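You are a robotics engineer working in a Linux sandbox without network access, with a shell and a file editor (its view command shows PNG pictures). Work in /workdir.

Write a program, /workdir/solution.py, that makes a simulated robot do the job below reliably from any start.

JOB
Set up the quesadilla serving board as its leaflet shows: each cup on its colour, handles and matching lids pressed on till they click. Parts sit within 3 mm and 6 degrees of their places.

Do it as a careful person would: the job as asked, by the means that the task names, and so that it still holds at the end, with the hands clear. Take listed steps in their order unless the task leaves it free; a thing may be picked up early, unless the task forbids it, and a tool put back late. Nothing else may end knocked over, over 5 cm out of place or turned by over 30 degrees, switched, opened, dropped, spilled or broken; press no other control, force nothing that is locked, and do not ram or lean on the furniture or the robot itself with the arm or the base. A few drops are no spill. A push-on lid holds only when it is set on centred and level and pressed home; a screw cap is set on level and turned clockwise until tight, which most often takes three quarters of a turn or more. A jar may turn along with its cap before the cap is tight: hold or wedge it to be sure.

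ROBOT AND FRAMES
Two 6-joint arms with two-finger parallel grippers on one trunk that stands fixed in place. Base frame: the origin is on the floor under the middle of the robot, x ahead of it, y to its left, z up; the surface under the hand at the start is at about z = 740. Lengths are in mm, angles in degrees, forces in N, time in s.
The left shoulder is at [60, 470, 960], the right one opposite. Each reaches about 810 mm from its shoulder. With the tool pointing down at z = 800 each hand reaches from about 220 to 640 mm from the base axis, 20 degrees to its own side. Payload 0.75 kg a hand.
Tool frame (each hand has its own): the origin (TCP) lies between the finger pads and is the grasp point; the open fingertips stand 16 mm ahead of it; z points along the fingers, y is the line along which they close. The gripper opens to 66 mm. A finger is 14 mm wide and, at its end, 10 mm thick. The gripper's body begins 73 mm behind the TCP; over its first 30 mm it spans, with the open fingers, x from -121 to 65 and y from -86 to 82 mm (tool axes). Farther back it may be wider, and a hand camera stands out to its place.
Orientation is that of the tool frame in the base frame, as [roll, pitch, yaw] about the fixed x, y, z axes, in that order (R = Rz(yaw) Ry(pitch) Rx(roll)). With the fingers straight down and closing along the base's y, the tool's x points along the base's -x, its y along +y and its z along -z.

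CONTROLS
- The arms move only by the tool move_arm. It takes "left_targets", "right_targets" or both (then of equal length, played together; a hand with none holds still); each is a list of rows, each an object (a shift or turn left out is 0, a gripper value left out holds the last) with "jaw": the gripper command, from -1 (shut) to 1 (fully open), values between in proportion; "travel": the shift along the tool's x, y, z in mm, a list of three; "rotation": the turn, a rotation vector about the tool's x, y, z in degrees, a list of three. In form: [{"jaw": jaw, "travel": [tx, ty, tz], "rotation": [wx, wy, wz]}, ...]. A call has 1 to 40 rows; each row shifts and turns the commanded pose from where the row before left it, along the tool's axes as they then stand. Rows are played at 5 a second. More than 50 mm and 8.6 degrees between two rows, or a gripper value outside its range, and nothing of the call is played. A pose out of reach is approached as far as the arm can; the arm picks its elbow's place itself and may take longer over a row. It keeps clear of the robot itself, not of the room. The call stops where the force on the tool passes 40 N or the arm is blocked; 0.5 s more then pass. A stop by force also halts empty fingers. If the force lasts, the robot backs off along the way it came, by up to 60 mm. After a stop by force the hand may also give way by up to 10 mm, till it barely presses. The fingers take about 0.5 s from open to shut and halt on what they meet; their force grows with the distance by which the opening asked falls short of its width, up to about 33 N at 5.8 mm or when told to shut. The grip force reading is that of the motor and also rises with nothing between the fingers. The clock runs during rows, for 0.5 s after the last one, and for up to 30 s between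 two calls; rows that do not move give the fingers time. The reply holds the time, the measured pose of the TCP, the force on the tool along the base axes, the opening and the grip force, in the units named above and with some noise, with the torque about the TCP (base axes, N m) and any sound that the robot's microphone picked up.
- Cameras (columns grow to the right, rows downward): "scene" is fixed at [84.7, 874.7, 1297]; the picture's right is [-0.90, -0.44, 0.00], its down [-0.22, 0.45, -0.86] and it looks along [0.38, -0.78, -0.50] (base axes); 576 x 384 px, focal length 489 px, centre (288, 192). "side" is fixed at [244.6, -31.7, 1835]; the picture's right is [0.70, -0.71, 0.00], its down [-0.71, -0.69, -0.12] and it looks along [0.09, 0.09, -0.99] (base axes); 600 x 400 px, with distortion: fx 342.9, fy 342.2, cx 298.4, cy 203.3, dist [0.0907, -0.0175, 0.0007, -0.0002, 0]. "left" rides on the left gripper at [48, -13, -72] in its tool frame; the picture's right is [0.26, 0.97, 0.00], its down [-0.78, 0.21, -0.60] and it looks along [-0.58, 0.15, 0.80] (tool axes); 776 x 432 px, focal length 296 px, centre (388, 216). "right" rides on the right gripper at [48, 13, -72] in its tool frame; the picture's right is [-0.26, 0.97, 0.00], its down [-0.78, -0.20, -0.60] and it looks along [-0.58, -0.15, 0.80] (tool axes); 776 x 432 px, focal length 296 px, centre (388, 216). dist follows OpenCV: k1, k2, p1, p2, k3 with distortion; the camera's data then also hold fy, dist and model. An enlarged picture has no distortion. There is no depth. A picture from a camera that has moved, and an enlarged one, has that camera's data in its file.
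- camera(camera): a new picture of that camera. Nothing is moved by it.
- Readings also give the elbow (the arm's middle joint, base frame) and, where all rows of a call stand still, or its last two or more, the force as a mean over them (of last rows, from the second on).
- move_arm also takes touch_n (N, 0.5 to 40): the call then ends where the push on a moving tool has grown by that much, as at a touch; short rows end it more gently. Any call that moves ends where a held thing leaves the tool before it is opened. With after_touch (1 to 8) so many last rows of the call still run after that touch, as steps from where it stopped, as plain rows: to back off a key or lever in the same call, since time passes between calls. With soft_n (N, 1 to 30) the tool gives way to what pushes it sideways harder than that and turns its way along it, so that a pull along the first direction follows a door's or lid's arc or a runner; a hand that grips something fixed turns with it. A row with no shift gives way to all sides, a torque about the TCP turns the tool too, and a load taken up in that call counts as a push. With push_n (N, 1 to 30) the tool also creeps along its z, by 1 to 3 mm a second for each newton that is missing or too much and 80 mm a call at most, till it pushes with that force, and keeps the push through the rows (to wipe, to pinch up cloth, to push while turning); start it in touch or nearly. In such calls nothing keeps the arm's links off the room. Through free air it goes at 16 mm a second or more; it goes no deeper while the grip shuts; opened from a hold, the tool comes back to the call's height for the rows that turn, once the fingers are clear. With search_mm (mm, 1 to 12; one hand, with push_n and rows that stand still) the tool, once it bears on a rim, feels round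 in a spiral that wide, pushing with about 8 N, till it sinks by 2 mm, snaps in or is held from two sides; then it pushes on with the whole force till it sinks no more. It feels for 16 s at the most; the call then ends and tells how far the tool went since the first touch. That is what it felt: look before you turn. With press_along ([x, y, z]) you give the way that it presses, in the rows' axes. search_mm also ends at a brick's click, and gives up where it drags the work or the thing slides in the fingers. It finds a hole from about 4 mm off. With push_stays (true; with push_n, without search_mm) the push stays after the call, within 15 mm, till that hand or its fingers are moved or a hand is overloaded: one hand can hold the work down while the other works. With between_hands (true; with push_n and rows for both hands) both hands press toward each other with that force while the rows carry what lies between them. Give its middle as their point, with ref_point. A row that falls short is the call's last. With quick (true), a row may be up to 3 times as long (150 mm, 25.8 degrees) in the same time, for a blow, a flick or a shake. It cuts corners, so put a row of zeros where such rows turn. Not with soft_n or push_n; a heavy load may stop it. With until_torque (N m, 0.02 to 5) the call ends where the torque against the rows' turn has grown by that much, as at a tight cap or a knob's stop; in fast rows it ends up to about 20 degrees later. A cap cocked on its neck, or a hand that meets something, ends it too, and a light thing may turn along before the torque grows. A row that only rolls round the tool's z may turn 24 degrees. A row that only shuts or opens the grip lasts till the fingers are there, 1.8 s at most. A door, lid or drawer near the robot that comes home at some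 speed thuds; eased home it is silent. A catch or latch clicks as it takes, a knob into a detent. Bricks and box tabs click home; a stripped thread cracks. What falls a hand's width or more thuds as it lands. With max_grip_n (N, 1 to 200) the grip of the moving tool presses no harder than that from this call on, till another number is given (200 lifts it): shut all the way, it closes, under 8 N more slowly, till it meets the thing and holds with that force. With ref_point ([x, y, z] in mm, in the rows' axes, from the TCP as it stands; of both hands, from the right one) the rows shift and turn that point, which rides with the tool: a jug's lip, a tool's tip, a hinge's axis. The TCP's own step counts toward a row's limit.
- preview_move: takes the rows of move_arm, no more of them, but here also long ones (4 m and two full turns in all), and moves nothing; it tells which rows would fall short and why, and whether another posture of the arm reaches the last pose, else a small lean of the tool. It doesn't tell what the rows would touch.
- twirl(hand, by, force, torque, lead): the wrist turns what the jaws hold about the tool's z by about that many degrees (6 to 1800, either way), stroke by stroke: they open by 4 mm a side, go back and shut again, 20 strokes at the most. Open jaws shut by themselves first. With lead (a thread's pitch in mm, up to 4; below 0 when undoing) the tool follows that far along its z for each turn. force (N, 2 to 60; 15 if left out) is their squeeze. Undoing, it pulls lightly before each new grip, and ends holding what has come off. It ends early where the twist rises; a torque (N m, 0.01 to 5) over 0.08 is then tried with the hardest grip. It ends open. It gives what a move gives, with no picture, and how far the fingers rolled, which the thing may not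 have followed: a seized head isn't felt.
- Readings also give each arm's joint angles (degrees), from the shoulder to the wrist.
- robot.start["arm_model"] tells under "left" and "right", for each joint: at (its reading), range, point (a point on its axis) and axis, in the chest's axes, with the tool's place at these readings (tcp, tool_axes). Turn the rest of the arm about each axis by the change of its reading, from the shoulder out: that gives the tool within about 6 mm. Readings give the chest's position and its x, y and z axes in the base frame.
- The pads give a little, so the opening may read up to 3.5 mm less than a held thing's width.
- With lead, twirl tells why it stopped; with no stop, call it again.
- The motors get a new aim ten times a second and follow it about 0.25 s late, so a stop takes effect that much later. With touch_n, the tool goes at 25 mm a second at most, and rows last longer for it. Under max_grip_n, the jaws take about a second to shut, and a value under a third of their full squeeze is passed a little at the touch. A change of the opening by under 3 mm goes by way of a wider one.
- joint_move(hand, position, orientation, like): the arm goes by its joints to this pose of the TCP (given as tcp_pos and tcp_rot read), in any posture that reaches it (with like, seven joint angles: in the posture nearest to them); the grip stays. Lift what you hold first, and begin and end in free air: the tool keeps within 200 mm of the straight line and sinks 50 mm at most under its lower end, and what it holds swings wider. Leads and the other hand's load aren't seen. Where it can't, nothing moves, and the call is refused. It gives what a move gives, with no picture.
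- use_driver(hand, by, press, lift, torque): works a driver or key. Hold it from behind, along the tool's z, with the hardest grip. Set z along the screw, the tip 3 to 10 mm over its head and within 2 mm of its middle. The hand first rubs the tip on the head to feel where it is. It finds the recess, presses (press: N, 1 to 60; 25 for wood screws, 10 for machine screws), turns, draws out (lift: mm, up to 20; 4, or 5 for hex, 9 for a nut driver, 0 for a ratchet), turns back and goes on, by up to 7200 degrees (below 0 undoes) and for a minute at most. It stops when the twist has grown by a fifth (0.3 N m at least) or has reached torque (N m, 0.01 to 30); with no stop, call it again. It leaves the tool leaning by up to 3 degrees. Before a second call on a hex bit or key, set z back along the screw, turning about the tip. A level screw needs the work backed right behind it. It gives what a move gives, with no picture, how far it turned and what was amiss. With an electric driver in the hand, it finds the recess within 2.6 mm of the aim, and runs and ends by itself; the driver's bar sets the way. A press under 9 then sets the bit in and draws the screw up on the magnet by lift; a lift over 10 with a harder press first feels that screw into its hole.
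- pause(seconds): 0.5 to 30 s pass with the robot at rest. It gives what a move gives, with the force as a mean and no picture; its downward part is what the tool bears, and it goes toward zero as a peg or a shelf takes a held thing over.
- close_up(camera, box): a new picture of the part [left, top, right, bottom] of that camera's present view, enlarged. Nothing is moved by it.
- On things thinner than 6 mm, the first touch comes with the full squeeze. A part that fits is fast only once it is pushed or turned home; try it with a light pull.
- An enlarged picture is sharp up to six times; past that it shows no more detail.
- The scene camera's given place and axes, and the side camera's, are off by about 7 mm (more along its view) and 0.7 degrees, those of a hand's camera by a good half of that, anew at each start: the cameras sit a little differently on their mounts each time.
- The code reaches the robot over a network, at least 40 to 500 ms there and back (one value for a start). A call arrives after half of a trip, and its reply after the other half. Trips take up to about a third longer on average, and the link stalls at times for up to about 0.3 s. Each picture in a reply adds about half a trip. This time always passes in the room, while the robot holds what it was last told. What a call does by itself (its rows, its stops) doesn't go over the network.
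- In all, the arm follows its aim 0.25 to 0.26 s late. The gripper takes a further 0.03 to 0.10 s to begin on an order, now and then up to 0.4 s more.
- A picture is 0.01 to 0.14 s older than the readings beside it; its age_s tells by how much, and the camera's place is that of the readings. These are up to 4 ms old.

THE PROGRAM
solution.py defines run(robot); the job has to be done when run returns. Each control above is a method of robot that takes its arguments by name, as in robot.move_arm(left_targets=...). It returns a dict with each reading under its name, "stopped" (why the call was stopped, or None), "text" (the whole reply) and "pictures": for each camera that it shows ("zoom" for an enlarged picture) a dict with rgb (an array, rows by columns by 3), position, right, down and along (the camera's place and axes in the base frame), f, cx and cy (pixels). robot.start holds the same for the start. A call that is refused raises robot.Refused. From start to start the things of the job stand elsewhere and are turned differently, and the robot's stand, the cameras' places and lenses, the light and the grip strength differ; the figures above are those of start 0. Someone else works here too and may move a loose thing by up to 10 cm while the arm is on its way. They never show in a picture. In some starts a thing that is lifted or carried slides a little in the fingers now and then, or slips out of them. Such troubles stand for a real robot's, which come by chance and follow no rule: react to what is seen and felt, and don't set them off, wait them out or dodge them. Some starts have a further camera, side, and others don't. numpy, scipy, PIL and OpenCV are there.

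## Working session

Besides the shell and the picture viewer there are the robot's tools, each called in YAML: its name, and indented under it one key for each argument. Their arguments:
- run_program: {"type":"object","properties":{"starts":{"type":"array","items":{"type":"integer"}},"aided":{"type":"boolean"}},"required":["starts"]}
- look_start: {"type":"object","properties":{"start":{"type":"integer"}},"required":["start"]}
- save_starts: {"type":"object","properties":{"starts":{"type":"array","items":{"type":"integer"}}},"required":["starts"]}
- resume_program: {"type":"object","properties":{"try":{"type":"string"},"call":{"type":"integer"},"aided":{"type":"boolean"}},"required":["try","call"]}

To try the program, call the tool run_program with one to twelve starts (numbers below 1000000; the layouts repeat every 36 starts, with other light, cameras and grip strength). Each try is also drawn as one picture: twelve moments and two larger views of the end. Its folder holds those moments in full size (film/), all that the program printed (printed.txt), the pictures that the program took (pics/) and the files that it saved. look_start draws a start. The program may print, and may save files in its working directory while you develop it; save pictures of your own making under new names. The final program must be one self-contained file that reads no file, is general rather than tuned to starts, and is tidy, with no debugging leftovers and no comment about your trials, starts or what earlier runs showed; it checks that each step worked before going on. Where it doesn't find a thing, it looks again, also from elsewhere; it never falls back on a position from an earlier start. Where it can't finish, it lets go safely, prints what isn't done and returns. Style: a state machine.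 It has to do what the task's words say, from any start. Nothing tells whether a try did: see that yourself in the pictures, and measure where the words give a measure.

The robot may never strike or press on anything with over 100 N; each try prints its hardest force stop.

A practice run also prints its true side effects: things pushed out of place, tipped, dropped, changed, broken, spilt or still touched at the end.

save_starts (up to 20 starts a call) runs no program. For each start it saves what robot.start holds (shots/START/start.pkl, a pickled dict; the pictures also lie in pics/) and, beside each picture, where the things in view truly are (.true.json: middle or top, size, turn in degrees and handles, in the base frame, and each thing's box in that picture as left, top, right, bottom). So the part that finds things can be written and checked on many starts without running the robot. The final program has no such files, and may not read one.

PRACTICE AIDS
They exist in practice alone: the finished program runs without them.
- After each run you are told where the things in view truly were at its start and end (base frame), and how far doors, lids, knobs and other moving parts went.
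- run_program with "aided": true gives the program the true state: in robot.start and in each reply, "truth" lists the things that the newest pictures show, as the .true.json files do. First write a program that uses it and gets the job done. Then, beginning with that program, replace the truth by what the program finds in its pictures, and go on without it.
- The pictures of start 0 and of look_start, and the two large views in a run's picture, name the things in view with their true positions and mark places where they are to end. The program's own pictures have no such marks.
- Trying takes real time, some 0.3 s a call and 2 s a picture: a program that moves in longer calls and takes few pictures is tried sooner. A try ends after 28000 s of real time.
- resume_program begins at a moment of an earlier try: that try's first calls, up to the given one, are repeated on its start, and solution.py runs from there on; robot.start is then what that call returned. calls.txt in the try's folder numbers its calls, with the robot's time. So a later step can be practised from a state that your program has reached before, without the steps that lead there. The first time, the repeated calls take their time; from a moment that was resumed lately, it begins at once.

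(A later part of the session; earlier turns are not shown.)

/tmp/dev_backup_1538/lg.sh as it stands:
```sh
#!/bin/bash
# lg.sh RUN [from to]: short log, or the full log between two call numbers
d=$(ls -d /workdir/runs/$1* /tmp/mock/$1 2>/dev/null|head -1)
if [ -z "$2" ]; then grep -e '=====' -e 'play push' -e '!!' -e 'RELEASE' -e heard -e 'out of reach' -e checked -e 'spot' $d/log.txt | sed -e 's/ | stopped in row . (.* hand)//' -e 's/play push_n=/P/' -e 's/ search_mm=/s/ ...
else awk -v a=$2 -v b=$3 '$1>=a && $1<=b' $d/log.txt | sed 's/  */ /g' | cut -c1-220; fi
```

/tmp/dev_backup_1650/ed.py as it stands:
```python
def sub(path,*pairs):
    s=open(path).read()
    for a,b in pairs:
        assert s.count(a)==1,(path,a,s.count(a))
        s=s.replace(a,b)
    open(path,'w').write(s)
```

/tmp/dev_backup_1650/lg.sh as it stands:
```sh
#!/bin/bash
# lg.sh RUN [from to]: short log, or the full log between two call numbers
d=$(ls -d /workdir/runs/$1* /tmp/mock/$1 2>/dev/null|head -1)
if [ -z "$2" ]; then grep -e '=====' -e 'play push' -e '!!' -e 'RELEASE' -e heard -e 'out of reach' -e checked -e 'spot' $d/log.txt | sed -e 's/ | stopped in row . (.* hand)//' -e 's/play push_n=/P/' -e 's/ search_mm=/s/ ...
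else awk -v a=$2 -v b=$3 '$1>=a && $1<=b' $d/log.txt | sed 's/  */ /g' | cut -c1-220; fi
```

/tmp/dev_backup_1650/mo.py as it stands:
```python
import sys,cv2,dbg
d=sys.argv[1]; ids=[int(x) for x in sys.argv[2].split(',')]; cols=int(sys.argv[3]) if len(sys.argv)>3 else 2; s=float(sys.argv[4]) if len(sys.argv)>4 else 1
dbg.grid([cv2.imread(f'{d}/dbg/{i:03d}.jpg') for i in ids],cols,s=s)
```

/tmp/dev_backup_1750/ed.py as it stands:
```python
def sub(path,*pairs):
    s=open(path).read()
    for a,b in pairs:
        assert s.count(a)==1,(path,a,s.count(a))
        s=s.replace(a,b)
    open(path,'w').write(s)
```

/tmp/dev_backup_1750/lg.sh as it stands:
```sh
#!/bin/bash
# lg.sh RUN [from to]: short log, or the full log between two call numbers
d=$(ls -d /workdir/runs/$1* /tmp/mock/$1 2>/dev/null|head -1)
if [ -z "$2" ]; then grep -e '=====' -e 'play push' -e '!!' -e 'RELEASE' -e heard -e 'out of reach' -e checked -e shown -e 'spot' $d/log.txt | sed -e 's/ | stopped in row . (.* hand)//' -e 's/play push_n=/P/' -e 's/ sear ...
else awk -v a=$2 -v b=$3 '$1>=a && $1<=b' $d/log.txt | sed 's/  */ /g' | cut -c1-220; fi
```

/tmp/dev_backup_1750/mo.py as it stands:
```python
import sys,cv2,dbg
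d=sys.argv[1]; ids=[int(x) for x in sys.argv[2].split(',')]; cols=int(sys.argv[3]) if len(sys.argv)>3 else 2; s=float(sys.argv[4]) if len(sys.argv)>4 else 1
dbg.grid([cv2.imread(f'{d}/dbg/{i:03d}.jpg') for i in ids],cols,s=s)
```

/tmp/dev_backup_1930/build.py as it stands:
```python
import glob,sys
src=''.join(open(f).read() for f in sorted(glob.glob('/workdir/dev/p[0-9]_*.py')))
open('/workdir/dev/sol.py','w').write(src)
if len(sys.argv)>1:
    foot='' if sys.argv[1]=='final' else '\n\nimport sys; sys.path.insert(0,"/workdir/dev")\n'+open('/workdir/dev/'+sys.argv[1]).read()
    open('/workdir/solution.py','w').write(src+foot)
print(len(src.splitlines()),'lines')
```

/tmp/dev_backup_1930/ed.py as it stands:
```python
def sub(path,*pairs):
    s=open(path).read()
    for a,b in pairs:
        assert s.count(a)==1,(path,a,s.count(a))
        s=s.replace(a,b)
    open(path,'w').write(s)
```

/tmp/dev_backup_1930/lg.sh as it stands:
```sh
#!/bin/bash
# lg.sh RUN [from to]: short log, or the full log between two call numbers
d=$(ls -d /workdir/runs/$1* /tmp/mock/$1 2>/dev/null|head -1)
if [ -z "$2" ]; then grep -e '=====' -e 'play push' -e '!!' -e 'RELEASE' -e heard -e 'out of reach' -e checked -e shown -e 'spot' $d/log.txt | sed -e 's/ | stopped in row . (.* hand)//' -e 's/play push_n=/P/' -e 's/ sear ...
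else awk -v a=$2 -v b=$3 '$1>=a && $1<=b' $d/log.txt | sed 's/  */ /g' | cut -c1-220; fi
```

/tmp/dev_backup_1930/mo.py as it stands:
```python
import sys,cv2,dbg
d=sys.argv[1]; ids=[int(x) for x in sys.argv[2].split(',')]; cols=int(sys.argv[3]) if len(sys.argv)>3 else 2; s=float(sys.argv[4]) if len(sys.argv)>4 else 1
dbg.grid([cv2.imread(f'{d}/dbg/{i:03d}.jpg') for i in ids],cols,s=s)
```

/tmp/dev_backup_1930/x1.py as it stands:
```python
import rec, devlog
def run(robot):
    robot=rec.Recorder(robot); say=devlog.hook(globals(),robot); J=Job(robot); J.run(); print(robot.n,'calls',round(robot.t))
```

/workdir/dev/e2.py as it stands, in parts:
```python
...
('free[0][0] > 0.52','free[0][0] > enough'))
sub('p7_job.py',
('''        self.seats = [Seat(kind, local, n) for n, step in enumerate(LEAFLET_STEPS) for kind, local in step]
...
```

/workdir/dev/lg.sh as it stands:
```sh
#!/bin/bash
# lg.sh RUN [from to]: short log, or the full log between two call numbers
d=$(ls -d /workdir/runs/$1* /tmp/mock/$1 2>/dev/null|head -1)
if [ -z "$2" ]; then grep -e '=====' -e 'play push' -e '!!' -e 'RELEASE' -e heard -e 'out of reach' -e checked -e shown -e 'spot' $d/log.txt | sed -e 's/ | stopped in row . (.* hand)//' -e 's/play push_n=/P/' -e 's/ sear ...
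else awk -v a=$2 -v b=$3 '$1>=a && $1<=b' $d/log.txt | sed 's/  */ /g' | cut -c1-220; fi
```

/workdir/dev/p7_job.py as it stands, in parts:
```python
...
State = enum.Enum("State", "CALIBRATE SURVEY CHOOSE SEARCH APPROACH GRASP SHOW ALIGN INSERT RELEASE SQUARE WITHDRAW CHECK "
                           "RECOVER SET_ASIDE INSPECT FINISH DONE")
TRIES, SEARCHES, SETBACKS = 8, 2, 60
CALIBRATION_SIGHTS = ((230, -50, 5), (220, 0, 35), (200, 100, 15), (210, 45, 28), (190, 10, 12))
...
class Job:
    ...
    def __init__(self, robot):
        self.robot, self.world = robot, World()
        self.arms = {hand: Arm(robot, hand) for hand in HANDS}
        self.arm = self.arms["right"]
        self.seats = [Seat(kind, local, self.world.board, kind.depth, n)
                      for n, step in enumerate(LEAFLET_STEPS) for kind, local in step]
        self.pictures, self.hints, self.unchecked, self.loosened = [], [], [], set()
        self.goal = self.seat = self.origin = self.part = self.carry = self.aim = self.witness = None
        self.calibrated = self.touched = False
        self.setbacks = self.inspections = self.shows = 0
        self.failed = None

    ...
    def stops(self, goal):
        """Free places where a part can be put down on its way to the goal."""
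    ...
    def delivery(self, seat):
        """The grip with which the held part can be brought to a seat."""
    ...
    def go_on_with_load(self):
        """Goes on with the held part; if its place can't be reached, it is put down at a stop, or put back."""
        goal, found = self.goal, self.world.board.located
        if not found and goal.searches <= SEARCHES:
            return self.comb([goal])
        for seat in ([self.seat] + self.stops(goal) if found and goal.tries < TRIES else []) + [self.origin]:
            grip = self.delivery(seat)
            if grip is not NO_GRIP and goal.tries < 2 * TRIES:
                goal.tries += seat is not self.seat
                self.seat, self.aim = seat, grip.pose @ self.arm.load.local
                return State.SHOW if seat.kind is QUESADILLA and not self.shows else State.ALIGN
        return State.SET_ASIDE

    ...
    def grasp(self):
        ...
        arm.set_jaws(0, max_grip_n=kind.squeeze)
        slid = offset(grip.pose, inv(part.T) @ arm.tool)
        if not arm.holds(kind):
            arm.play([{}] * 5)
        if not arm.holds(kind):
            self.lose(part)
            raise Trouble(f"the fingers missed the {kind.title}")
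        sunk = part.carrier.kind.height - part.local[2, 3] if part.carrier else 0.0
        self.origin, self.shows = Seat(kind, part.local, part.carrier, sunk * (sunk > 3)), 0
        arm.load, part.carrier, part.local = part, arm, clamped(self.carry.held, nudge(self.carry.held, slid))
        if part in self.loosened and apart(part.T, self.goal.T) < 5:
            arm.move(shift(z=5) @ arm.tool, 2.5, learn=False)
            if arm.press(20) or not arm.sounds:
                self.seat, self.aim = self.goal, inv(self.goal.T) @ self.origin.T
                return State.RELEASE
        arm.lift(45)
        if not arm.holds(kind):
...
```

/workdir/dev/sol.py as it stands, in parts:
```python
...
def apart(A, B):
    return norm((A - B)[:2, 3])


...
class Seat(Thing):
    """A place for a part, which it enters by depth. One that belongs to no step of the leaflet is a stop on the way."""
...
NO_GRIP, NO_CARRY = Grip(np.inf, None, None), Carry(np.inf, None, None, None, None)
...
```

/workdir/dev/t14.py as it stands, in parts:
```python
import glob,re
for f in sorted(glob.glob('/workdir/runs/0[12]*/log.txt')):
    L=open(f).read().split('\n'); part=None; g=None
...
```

```bash
cd /workdir/dev; bash lg.sh 024_start90 560 650 | grep -v "^[0-9]* move" | cut -c1-200
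```

```text
561 -- CHECK
562 fit 229 board sup 0.68 seen 168 share 0.24 d [ 0.1 0.7 1.2 -0.0 -0.0 -0.2] at [383.4 -30.9 765.2]
566 fit 230 board sup 0.77 seen 229 share 0.33 d [-0.3 0.7 1.1 0.0 0.0 0.1] at [384.1 -30.6 765.1]
566 fit 231 spoon sup 0.67 seen 168 share 0.82 d [-0.0 0.1 0.2 -0.2 0.4 -0.5] at [ 386.3 -135.5 749.2]
566 fit 232 spoon sup 0.68 seen 167 share 0.82 d [-0.0 0.3 0.6 0.1 0.2 -0.4] at [ 386.5 -135.5 749.6]
566 checked spoon [-0.0 0.1 0.2 -0.2 0.4 -0.5] ok TRUE [ 0.0 1.2 -0.3] yaw 1 tilt 0
566 ===== spoon from [311.2 232.1 742.8] to [105.0 -63.0] left cost 3.1 lean 32 open 31
568 fit 233 rack sup 0.89 seen 312 share 0.61 d [ 0.1 4.0 -0.9 -0.1 0.1 -1.4] at [395.2 231.1 739.1]
570 fit 234 rack sup 0.90 seen 304 share 0.59 d [ 0.1 0.1 -0.7 -0.1 0.1 -0.0] at [395.3 230.9 739.3]
570 -- GRASP
574 play max_grip_n=22 [318.3 234.5 800.3] op 6.8 grip 27.3 F [-3.0 1.7 0.6] 
576 -- ALIGN
578 fit 235 spoon sup 0.91 seen 97 share 0.88 d [-1.8 -0.1 -0.4 -0.5 0.9 0.1] at [ 320.2 -138.5 838.4]
578 fit 236 spoon sup 0.93 seen 97 share 0.89 d [-2.8 -0.3 -0.0 -0.4 -0.2 0.7] at [ 320.1 -137.5 838.8]
578 fit 237 board sup 0.77 seen 162 share 0.23 d [-0.4 -1.2 1.2 0.0 0.1 0.2] at [382.9 -30.2 765.2]
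580 fit 238 spoon sup 0.88 seen 97 share 0.89 d [-0.6 0.0 0.2 -0.3 0.2 -0.5] at [ 323.9 -140.5 774.5]
580 fit 239 spoon sup 0.87 seen 98 share 0.89 d [-1.0 -0.0 0.4 -0.2 -0.9 0.1] at [ 323.8 -140.2 774.8]
580 fit 240 board sup 0.77 seen 211 share 0.32 d [-0.0 0.0 1.4 0.1 0.0 -0.1] at [383.0 -30.2 765.4]
581 -- INSERT
584 play push_n=3 [ 322.7 -138.0 821.5] op 6.8 grip 27.2 F [ 0.7 -0.7 5.3] 
585 play push_n=7 search_mm=3.0 [ 322.1 -135.2 816.9] op 6.8 grip 26.9 F [ 4.8 -7.7 9.0] the left went: [-0.5, 2.7, -4.7]
586 play touch_n=0.5 [ 322.0 -134.8 817.0] op 6.8 grip 26.9 F [-0.6 1.1 1.9] stopped in row 2 (left hand): the force on the tool changed by as much as was asked; the commanded pose now lies on the row
587 fit 241 spoon sup 0.82 seen 78 share 0.77 d [ 0.4 0.4 2.0 -0.0 0.1 5.2] at [ 322.7 -140.8 762.4]
587 fit 242 spoon sup 0.88 seen 84 share 0.78 d [ 1.8 0.6 4.6 0.2 -1.6 5.6] at [ 322.9 -142.2 765.1]
587 fit 243 board sup 0.73 seen 182 share 0.29 d [ 0.2 -0.1 1.6 0.1 0.0 0.0] at [382.9 -30.3 765.6]
587 !! INSERT: the spoon does not go down into its place
587 -- RECOVER
590 -- SHOW
599 fingers sup 0.82 seen 68 [-2.0 -0.0 0.0 -0.1 0.8 -0.1]
599 fit 244 spoon sup 0.86 seen 123 share 0.59 d [ 0.3 0.2 3.3 0.2 -5.5 3.8] at [423.1 92.1 882.5]
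599 fit 245 spoon sup 0.83 seen 122 share 0.58 d [-10.4 0.1 4.9 0.7 8.9 5.5] at [423.4 92.1 882.3]
599 fit 246 spoon sup 0.61 seen 129 share 0.62 d [ 11.9 0.3 -0.1 -0.1 -17.3 2.7] at [422.4 92.3 878.1]
599 fit 247 spoon sup 0.60 seen 123 share 0.58 d [-10.4 1.0 2.7 0.8 13.8 2.2] at [435.6 92.9 881.4]
599 fit 248 spoon sup 0.52 seen 152 share 0.69 d [ 4.0 -0.4 1.3 -0.6 -14.7 4.6] at [404.3 91.5 885.7]
599 shown spoon [ 0.3 -0.2 3.3 0.4 -5.5 0.0]
599 -- ALIGN
603 fit 249 spoon sup 0.92 seen 88 share 0.88 d [ 0.4 -0.0 0.2 0.2 -0.0 4.1] at [ 321.3 -140.1 833.9]
603 fit 250 spoon sup 0.92 seen 96 share 0.90 d [ 1.1 0.0 -0.6 0.1 0.9 6.0] at [ 321.4 -140.7 833.2]
603 fit 251 board sup 0.79 seen 174 share 0.25 d [-0.2 -0.1 1.2 0.0 0.0 0.0] at [382.8 -30.1 765.2]
605 fit 252 spoon sup 0.86 seen 88 share 0.88 d [ 0.3 0.1 -0.5 0.2 -0.0 4.3] at [ 323.4 -140.5 774.0]
605 fit 253 spoon sup 0.89 seen 84 share 0.85 d [ 1.0 0.2 -1.5 0.1 2.2 5.2] at [ 323.5 -141.2 773.0]
605 fit 254 board sup 0.78 seen 207 share 0.31 d [ 0.1 0.1 1.3 0.1 0.1 -0.0] at [382.8 -30.2 765.3]
606 -- INSERT
614 play push_n=3 [ 322.7 -140.0 816.9] op 6.3 grip 27.0 F [-3.0 4.0 4.9] 
615 play push_n=7 search_mm=3.5 [ 323.3 -144.8 812.0] op 6.4 grip 27.1 F [ 4.3 -6.4 12.5] the left went: [-0.2, -3.2, -4.8]
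616 play touch_n=0.5 [ 323.1 -144.8 812.3] op 6.4 grip 26.7 F [-2.0 3.4 1.6] stopped in row 3 (left hand): the force on the tool changed by as much as was asked; the commanded pose now lies on the row
617 fit 255 spoon sup 0.69 seen 84 share 0.79 d [ 0.5 -0.1 0.1 -0.4 -0.7 2.3] at [ 322.9 -147.3 760.6]
617 fit 256 spoon sup 0.68 seen 83 share 0.79 d [ 4.0 0.2 0.9 -0.0 -6.0 2.1] at [ 323.3 -150.7 761.5]
617 fit 257 board sup 0.76 seen 179 share 0.28 d [0.0 0.1 1.7 0.1 0.1 0.0] at [382.9 -30.2 765.7]
617 !! INSERT: the spoon does not go down into its place
617 -- RECOVER
620 -- SHOW
629 fingers sup 0.91 seen 87 [-1.9 -0.0 -0.0 -0.1 0.7 -0.1]
629 fit 258 spoon sup 0.85 seen 132 share 0.61 d [-0.7 -0.1 5.0 0.1 0.9 5.9] at [423.6 93.6 888.2]
629 fit 259 spoon sup 0.71 seen 122 share 0.57 d [-9.4 -0.1 6.3 0.3 12.6 2.2] at [424.7 93.6 887.0]
629 fit 260 spoon sup 0.85 seen 132 share 0.61 d [ 9.0 -0.1 4.8 -0.3 -13.9 6.3] at [423.4 93.6 888.3]
629 fit 261 spoon sup 0.46 seen 98 share 0.52 d [ 3.1 0.3 2.5 0.3 1.7 -0.4] at [447.6 94.1 890.0]
629 fit 262 spoon sup 0.44 seen 135 share 0.62 d [ 4.8 -0.4 -1.8 -0.2 -15.1 0.3] at [407.0 93.3 887.5]
629 shown spoon [-0.7 -0.1 5.0 0.5 0.9 0.0]
629 -- ALIGN
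633 fit 263 spoon sup 0.91 seen 82 share 0.82 d [ 0.7 -0.1 0.2 0.2 -0.4 4.1] at [ 322.5 -140.3 831.2]
633 fit 264 spoon sup 0.91 seen 81 share 0.82 d [ 0.9 -0.0 0.1 0.1 0.5 3.8] at [ 322.6 -140.5 831.1]
633 fit 265 board sup 0.80 seen 183 share 0.27 d [-0.0 0.0 1.3 0.0 0.1 -0.1] at [382.9 -30.2 765.3]
635 fit 266 spoon sup 0.88 seen 82 share 0.83 d [-0.1 0.1 0.0 0.2 0.2 4.3] at [ 323.1 -141.6 779.8]
635 fit 267 spoon sup 0.89 seen 81 share 0.82 d [-0.0 0.1 -0.2 0.2 1.5 4.5] at [ 323.1 -141.6 779.6]
635 fit 268 board sup 0.78 seen 204 share 0.31 d [-0.2 -0.1 1.3 0.1 0.1 0.0] at [382.8 -30.0 765.3]
636 -- INSERT
642 play push_n=3 [ 321.6 -139.8 812.2] op 6.4 grip 27.3 F [-3.8 6.8 3.6] 
643 play push_n=7 search_mm=4.0 [ 319.2 -141.7 811.3] op 6.7 grip 26.7 F [ 7.3 -10.2 9.4] the left went: [-3.0, -1.3, -1.0]
644 play touch_n=0.5 [ 318.9 -141.5 811.4] op 6.7 grip 26.9 F [-0.4 -0.1 1.9] stopped in row 1 (left hand): the force on the tool changed by as much as was asked; the commanded pose now lies on the ro
645 fit 269 spoon sup 0.88 seen 81 share 0.81 d [0.3 0.4 0.8 0.5 0.3 4.3] at [ 319.3 -144.1 765.4]
645 fit 270 spoon sup 0.91 seen 87 share 0.81 d [1.3 0.5 0.6 0.4 1.1 5.4] at [ 319.4 -145.2 765.2]
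645 fit 271 board sup 0.75 seen 173 share 0.27 d [ 0.0 -0.0 1.4 0.1 0.1 0.0] at [382.8 -30.0 765.4]
645 !! INSERT: the spoon does not go down into its place
645 -- RECOVER
648 -- SHOW
```

```bash
cd /workdir/dev; bash lg.sh 024_start90 576 586 | cut -c1-150;  bash lg.sh 024_start90 605 616 | cut -c1-150; bash lg.sh 024_start90 725 775 | grep -E "RELEASE|play|=====|shown|checked"| cut -c1-150; python mo.py /workdir/runs/024_start90 238,241,252,255 2 1
```

```text
576 move l 5 [318.3 234.5 845.3] err [-0.7 0.3 -4.1] 0.6 Fz -3.2 op 6.8 
576 -- ALIGN
577 move l 18 [ 323.2 -135.8 898.7] err [-2.3 1.2 -3.1] 0.3 Fz 2.8 op 6.8 
578 fit 235 spoon sup 0.91 seen 97 share 0.88 d [-1.8 -0.1 -0.4 -0.5 0.9 0.1] at [ 320.2 -138.5 838.4]
578 fit 236 spoon sup 0.93 seen 97 share 0.89 d [-2.8 -0.3 -0.0 -0.4 -0.2 0.7] at [ 320.1 -137.5 838.8]
578 fit 237 board sup 0.77 seen 162 share 0.23 d [-0.4 -1.2 1.2 0.0 0.1 0.2] at [382.9 -30.2 765.2]
579 move l 8 [ 321.9 -136.6 833.4] err [ 2.0 0.2 -1.5] 0.2 Fz 1.0 op 6.8 
580 fit 238 spoon sup 0.88 seen 97 share 0.89 d [-0.6 0.0 0.2 -0.3 0.2 -0.5] at [ 323.9 -140.5 774.5]
580 fit 239 spoon sup 0.87 seen 98 share 0.89 d [-1.0 -0.0 0.4 -0.2 -0.9 0.1] at [ 323.8 -140.2 774.8]
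580 fit 240 board sup 0.77 seen 211 share 0.32 d [-0.0 0.0 1.4 0.1 0.0 -0.1] at [383.0 -30.2 765.4]
581 move l 2 [ 321.8 -136.9 828.4] err [ 2.8 -1.9 6.8] 0.5 Fz -1.1 op 6.8 
581 -- INSERT
582 move l 5 [ 321.8 -136.9 825.4] err [ 0.9 0.2 -3.5] 0.2 Fz 2.4 op 6.8 
583 move l 3 [ 321.8 -136.9 818.9] err [ 1.1 -1.4 2.6] 0.7 Fz 7.3 op 6.8 
584 play push_n=3 [ 322.7 -138.0 821.5] op 6.8 grip 27.2 F [ 0.7 -0.7 5.3] 
585 play push_n=7 search_mm=3.0 [ 322.1 -135.2 816.9] op 6.8 grip 26.9 F [ 4.8 -7.7 9.0] the left went: [-0.5, 2.7, -4.7]
586 play touch_n=0.5 [ 322.0 -134.8 817.0] op 6.8 grip 26.9 F [-0.6 1.1 1.9] stopped in row 2 (left hand): the force on the tool changed by as much as
605 fit 252 spoon sup 0.86 seen 88 share 0.88 d [ 0.3 0.1 -0.5 0.2 -0.0 4.3] at [ 323.4 -140.5 774.0]
605 fit 253 spoon sup 0.89 seen 84 share 0.85 d [ 1.0 0.2 -1.5 0.1 2.2 5.2] at [ 323.5 -141.2 773.0]
605 fit 254 board sup 0.78 seen 207 share 0.31 d [ 0.1 0.1 1.3 0.1 0.1 -0.0] at [382.8 -30.2 765.3]
606 move l 2 [ 322.2 -140.4 823.1] err [ 3.5 -2.0 9.1] 0.5 Fz -0.4 op 6.7 
606 -- INSERT
607 move l 6 [ 322.2 -140.4 820.1] err [-2.5 -0.1 -0.4] 0.3 Fz -2.4 op 6.7 
608 move l 2 [ 322.2 -140.4 819.7] err [-0.1 1.7 -1.9] 0.5 Fz -0.2 op 6.7 
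609 move l 1 [ 322.2 -140.4 817.8] err [ 1.2 -0.2 -0.4] 0.1 Fz 1.1 op 6.7 
610 move l 1 [ 322.2 -140.4 817.3] err [ 1.4 -1.2 -0.1] 0.3 Fz 9.6 op 6.7 
611 move l 1 [ 322.2 -140.4 817.2] err [ 1.1 -0.8 -0.0] 0.6 Fz 7.1 op 6.7 
612 move l 2 [ 322.2 -140.4 817.2] err [ 0.7 0.8 -0.3] 0.2 Fz 2.9 op 6.3 
613 move l 3 [ 322.2 -140.4 813.6] err [0.6 0.9 3.2] 0.1 Fz 3.4 op 6.3 
614 play push_n=3 [ 322.7 -140.0 816.9] op 6.3 grip 27.0 F [-3.0 4.0 4.9] 
615 play push_n=7 search_mm=3.5 [ 323.3 -144.8 812.0] op 6.4 grip 27.1 F [ 4.3 -6.4 12.5] the left went: [-0.2, -3.2, -4.8]
616 play touch_n=0.5 [ 323.1 -144.8 812.3] op 6.4 grip 26.7 F [-2.0 3.4 1.6] stopped in row 3 (left hand): the force on the tool changed by as much as
737 shown spoon [ 18.3 0.2 4.7 0.9 -20.9 0.0]
747 play push_n=3 [321.4 281.1 803.9] op 6.7 grip 27.3 F [-3.5 2.0 10.5] 
748 play push_n=7 search_mm=5.0 [322.0 289.5 789.9] op 6.7 grip 27.3 F [ 0.0 -0.5 6.8] the left went: [0.6, 8.4, -14.1] | stopped in row 3 (left hand)
755 -- RELEASE height 3.3 off [ 2.7 -3.4]
759 ===== spoon from [321.3 286.9 743.2] to [105.0 -63.0] left cost 2.9 lean 32 open 31
771 play max_grip_n=22 [328.2 280.3 799.9] op 6.3 grip 26.9 F [-2.3 0.3 3.3] 
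```

View /tmp/m.png

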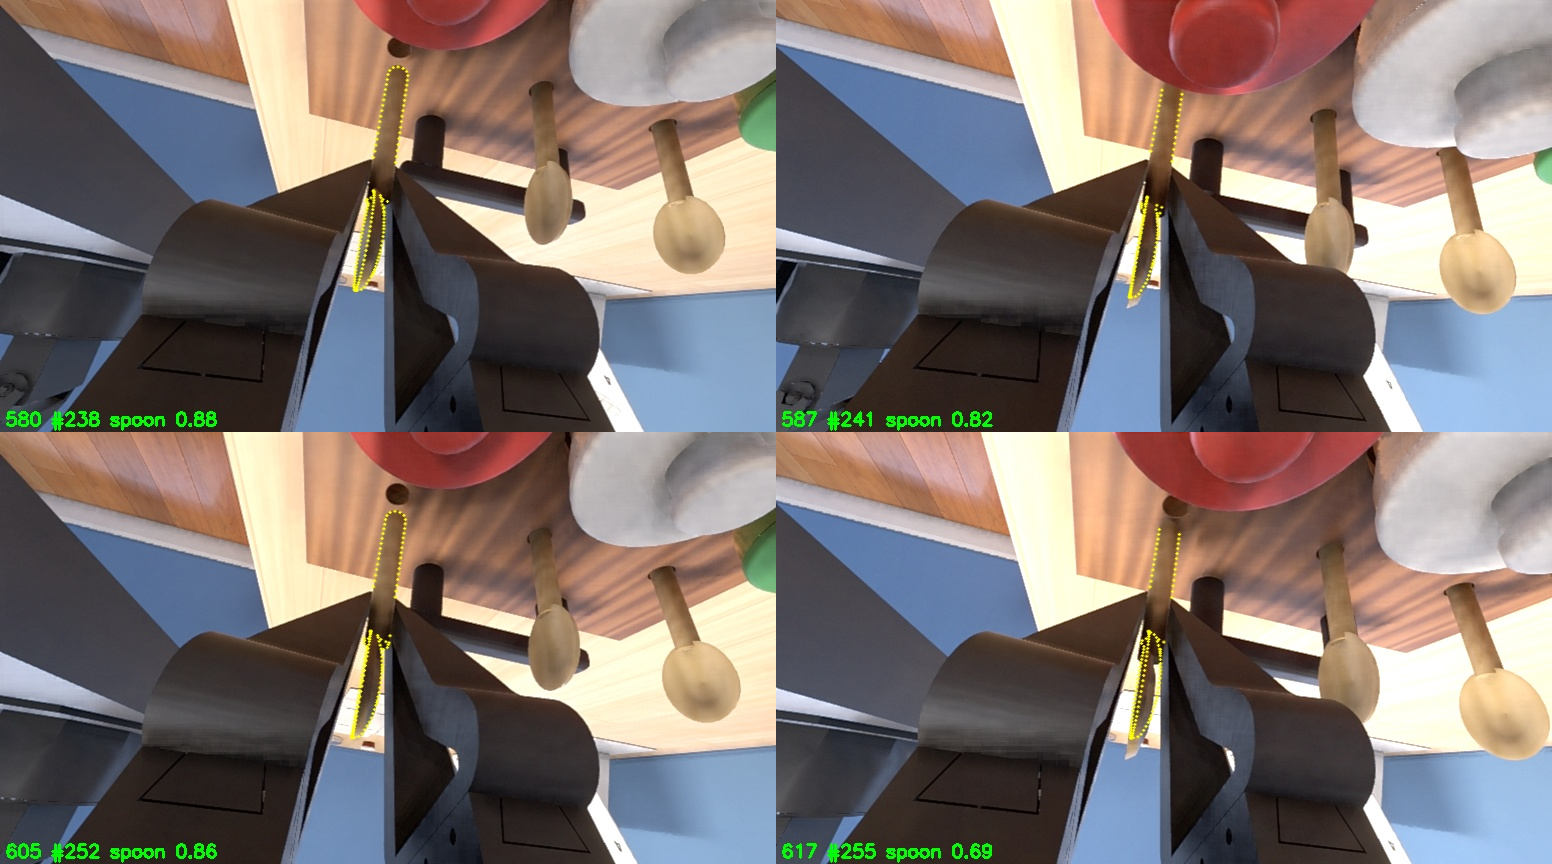

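```bash
cd /workdir/runs; for f in */log.txt; do d=$(dirname $f); case $d in 023*) continue;; esac; grep -H -E "left the fingers|has left|thud|leaves the tool|left the tool" $f | head -3 | cut -c1-260 | sed 's/  */ /g; s/\/log.txt//'; done; ls | wc -l
```

```text
012_start9:166 move r 7 [ 717.7 -185.4 824.2] err [-1.8 0.0 5.1] [ 0.8 -1.1 0.2] F [1.5 0.8 0.7] op 15.1 stopped in row 8 (right hand): the held thing left the tool; the commanded pose is now the measured one
012_start9:<run_path>.Trouble: the right arm was stopped: stopped in row 8 (right hand): the held thing left the tool; the commanded pose is now the measured one
019_start15:394 move r 11 [422.3 -90.0 901.5] err [-4.8 -0.8 -0.6] 0.3 Fz -0.7 op 11.7 stopped in row 13 (right hand): the held thing left the tool
019_start15:394 !! SHOW: the right arm did not get there: stopped in row 13 (right hand): the held thing left the tool; the commanded pose is now the measured one
019_start3:820 play max_grip_n=200.0 [377.2 239.1 945.9] op 18.7 grip 0.0 F [ 2.0 -0.1 -0.5] heard: thud | stops so far: 1, the hardest at 40 N
020_start0:557 move l 5 [575.3 372.3 839.8] err [-2.0 0.7 2.4] 0.2 Fz -0.5 op 0.0 stopped in row 6 (left hand): the held thing left the tool
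020_start0:557 !! GRASP: the left arm did not get there: stopped in row 6 (left hand): the held thing left the tool; the commanded pose is now the measured one
020_start11:289 move r 5 [ 685.6 -189.9 822.7] err [-1.1 0.6 -0.0] 0.5 Fz -0.2 op 10.1 stopped in row 6 (right hand): the held thing left the tool
020_start11:289 !! GRASP: the right arm did not get there: stopped in row 6 (right hand): the held thing left the tool; the commanded pose is now the measured one
021_start11:273 move r 5 [ 686.5 -190.3 824.2] err [-0.2 -2.6 -3.6] 1.0 Fz 0.0 op 10.1 stopped in row 6 (right hand): the held thing left the tool
021_start11:273 !! GRASP: the right arm did not get there: stopped in row 6 (right hand): the held thing left the tool; the commanded pose is now the measured one
021_start11:338 move r 5 [ 327.3 -218.0 824.1] err [-0.4 -1.7 -1.9] 0.2 Fz 0.1 op 14.7 stopped in row 6 (right hand): the held thing left the tool
021_start18:280 move r 14 [323.9 -79.9 874.7] err [ 37.1 -207.2 7.4] 26.8 Fz -1.2 op 15.4 stopped in row 7 (right hand): the held thing left the tool
021_start18:280 !! ALIGN: the right arm did not get there: stopped in row 7 (right hand): the held thing left the tool; the commanded pose is now the measured one
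022_start36:601 move l 18 [426.6 90.0 918.8] err [ 62.6 139.7 -6.8] 3.5 Fz 1.7 op 0.0 stopped in row 13 (left hand): the held thing left the tool
022_start36:601 !! SHOW: the left arm did not get there: stopped in row 13 (left hand): the held thing left the tool; the commanded pose is now the measured one
024_start86:315 move r 15 [336.0 61.8 872.0] err [ -7.1 -215.7 2.7] 43.9 Fz -2.4 op 12.1 stopped in row 7 (right hand): the held thing left the tool
024_start86:315 !! ALIGN: the right arm did not get there: stopped in row 7 (right hand): the held thing left the tool; the commanded pose is now the measured one
024_start91:646 move r 5 [318.7 153.0 843.6] err [-0.7 0.9 -3.0] 0.6 Fz -0.5 op 0.0 stopped in row 6 (right hand): the held thing left the tool
024_start91:646 !! GRASP: the right arm did not get there: stopped in row 6 (right hand): the held thing left the tool; the commanded pose is now the measured one
71
```

```bash
cd /workdir/dev; cat > e.py <<'E'
from ed import sub
sub('p7_job.py',
('''TRIES, SEARCHES, SETBACKS = 8, 2, 60''','''TRIES, MISSES, SEARCHES, SETBACKS = 12, 3, 2, 80'''),
('''        self.setbacks = self.inspections = self.shows = 0''','''        self.setbacks = self.inspections = self.shows = self.misses = 0'''),
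('''        for seat in ([self.seat] + self.stops(goal) if found and goal.tries < TRIES else []) + [self.origin]:
            grip = self.delivery(seat)
            if grip is not NO_GRIP and goal.tries < 2 * TRIES:
                goal.tries += seat is not self.seat
''','''        seats = [self.seat] + self.stops(goal) + [self.origin] if found and goal.tries < TRIES else [self.origin]
        if self.misses >= MISSES:
            seats = [self.origin] + [seat for seat in seats if apart(seat.T, self.seat.T) > 1] + [self.seat]
            seats, self.misses = seats[self.seat is self.origin:], 0
        for seat in seats:
            grip = self.delivery(seat)
            if grip is not NO_GRIP and goal.tries < 2 * TRIES:
                goal.tries += seat is not self.seat
'''),
('''        """Goes on with the held part; if its place can't be reached, it is put down at a stop, or put back."""''',
'''        """Goes on with the held part. If its place can't be reached, or is missed again and again with this grip,
        it is put down at a stop, or put back."""'''),
('''        self.origin, self.shows = Seat(kind, part.local, part.carrier, sunk * (sunk > 3)), 0''',
'''        self.origin, self.shows, self.misses = Seat(kind, part.local, part.carrier, sunk * (sunk > 3)), 0, 0'''),
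('''            return State.SHOW
        return State.CHOOSE if self.calibrated''','''            self.misses += 1
            return State.SHOW
        return State.CHOOSE if self.calibrated'''))
E
python e.py; sed -n '/def go_on_with_load/,/SET_ASIDE/p' p7_job.py
```

```text
    def go_on_with_load(self):
        """Goes on with the held part. If its place can't be reached, or is missed again and again with this grip,
        it is put down at a stop, or put back."""
        goal, found = self.goal, self.world.board.located
        if not found and goal.searches <= SEARCHES:
            return self.comb([goal])
        seats = [self.seat] + self.stops(goal) + [self.origin] if found and goal.tries < TRIES else [self.origin]
        if self.misses >= MISSES:
            seats = [self.origin] + [seat for seat in seats if apart(seat.T, self.seat.T) > 1] + [self.seat]
            seats, self.misses = seats[self.seat is self.origin:], 0
        for seat in seats:
            grip = self.delivery(seat)
            if grip is not NO_GRIP and goal.tries < 2 * TRIES:
                goal.tries += seat is not self.seat
                self.seat, self.aim = seat, grip.pose @ self.arm.load.local
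                return State.SHOW if seat.kind is QUESADILLA and not self.shows else State.ALIGN
        return State.SET_ASIDE
```

```bash
cd /workdir/dev; cat > e.py <<'E'
from ed import sub
sub('p7_job.py',
('''        seats = [self.seat] + self.stops(goal) + [self.origin] if found and goal.tries < TRIES else [self.origin]
        if self.misses >= MISSES:
            seats = [self.origin] + [seat for seat in seats if apart(seat.T, self.seat.T) > 1] + [self.seat]
            seats, self.misses = seats[self.seat is self.origin:], 0
        for seat in seats:
            grip = self.delivery(seat)
            if grip is not NO_GRIP and goal.tries < 2 * TRIES:
                goal.tries += seat is not self.seat
''','''        others = [seat for seat in self.stops(goal) + [self.origin] if not np.allclose(seat.local, self.seat.local, atol=1)]
        seats = [self.seat] + others if self.misses < MISSES else others + [self.seat]
        for seat in seats if found and goal.tries < TRIES else [self.origin]:
            grip = self.delivery(seat)
            if grip is not NO_GRIP and goal.tries < 2 * TRIES:
                if seat is not self.seat:
                    goal.tries, self.misses = goal.tries + 1, 0
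'''))
E
python e.py; python build.py x1.py; OMP_NUM_THREADS=1 timeout 500 python mock.py 3 2>&1 | tail -8
```

```text
1962 lines
366 GRASP: the fingers missed the red lid
441 GRASP: the fingers missed the green lid
662 GRASP: the hand does not get to the quesadilla
start 3 {} DONE 915 calls 160s
```

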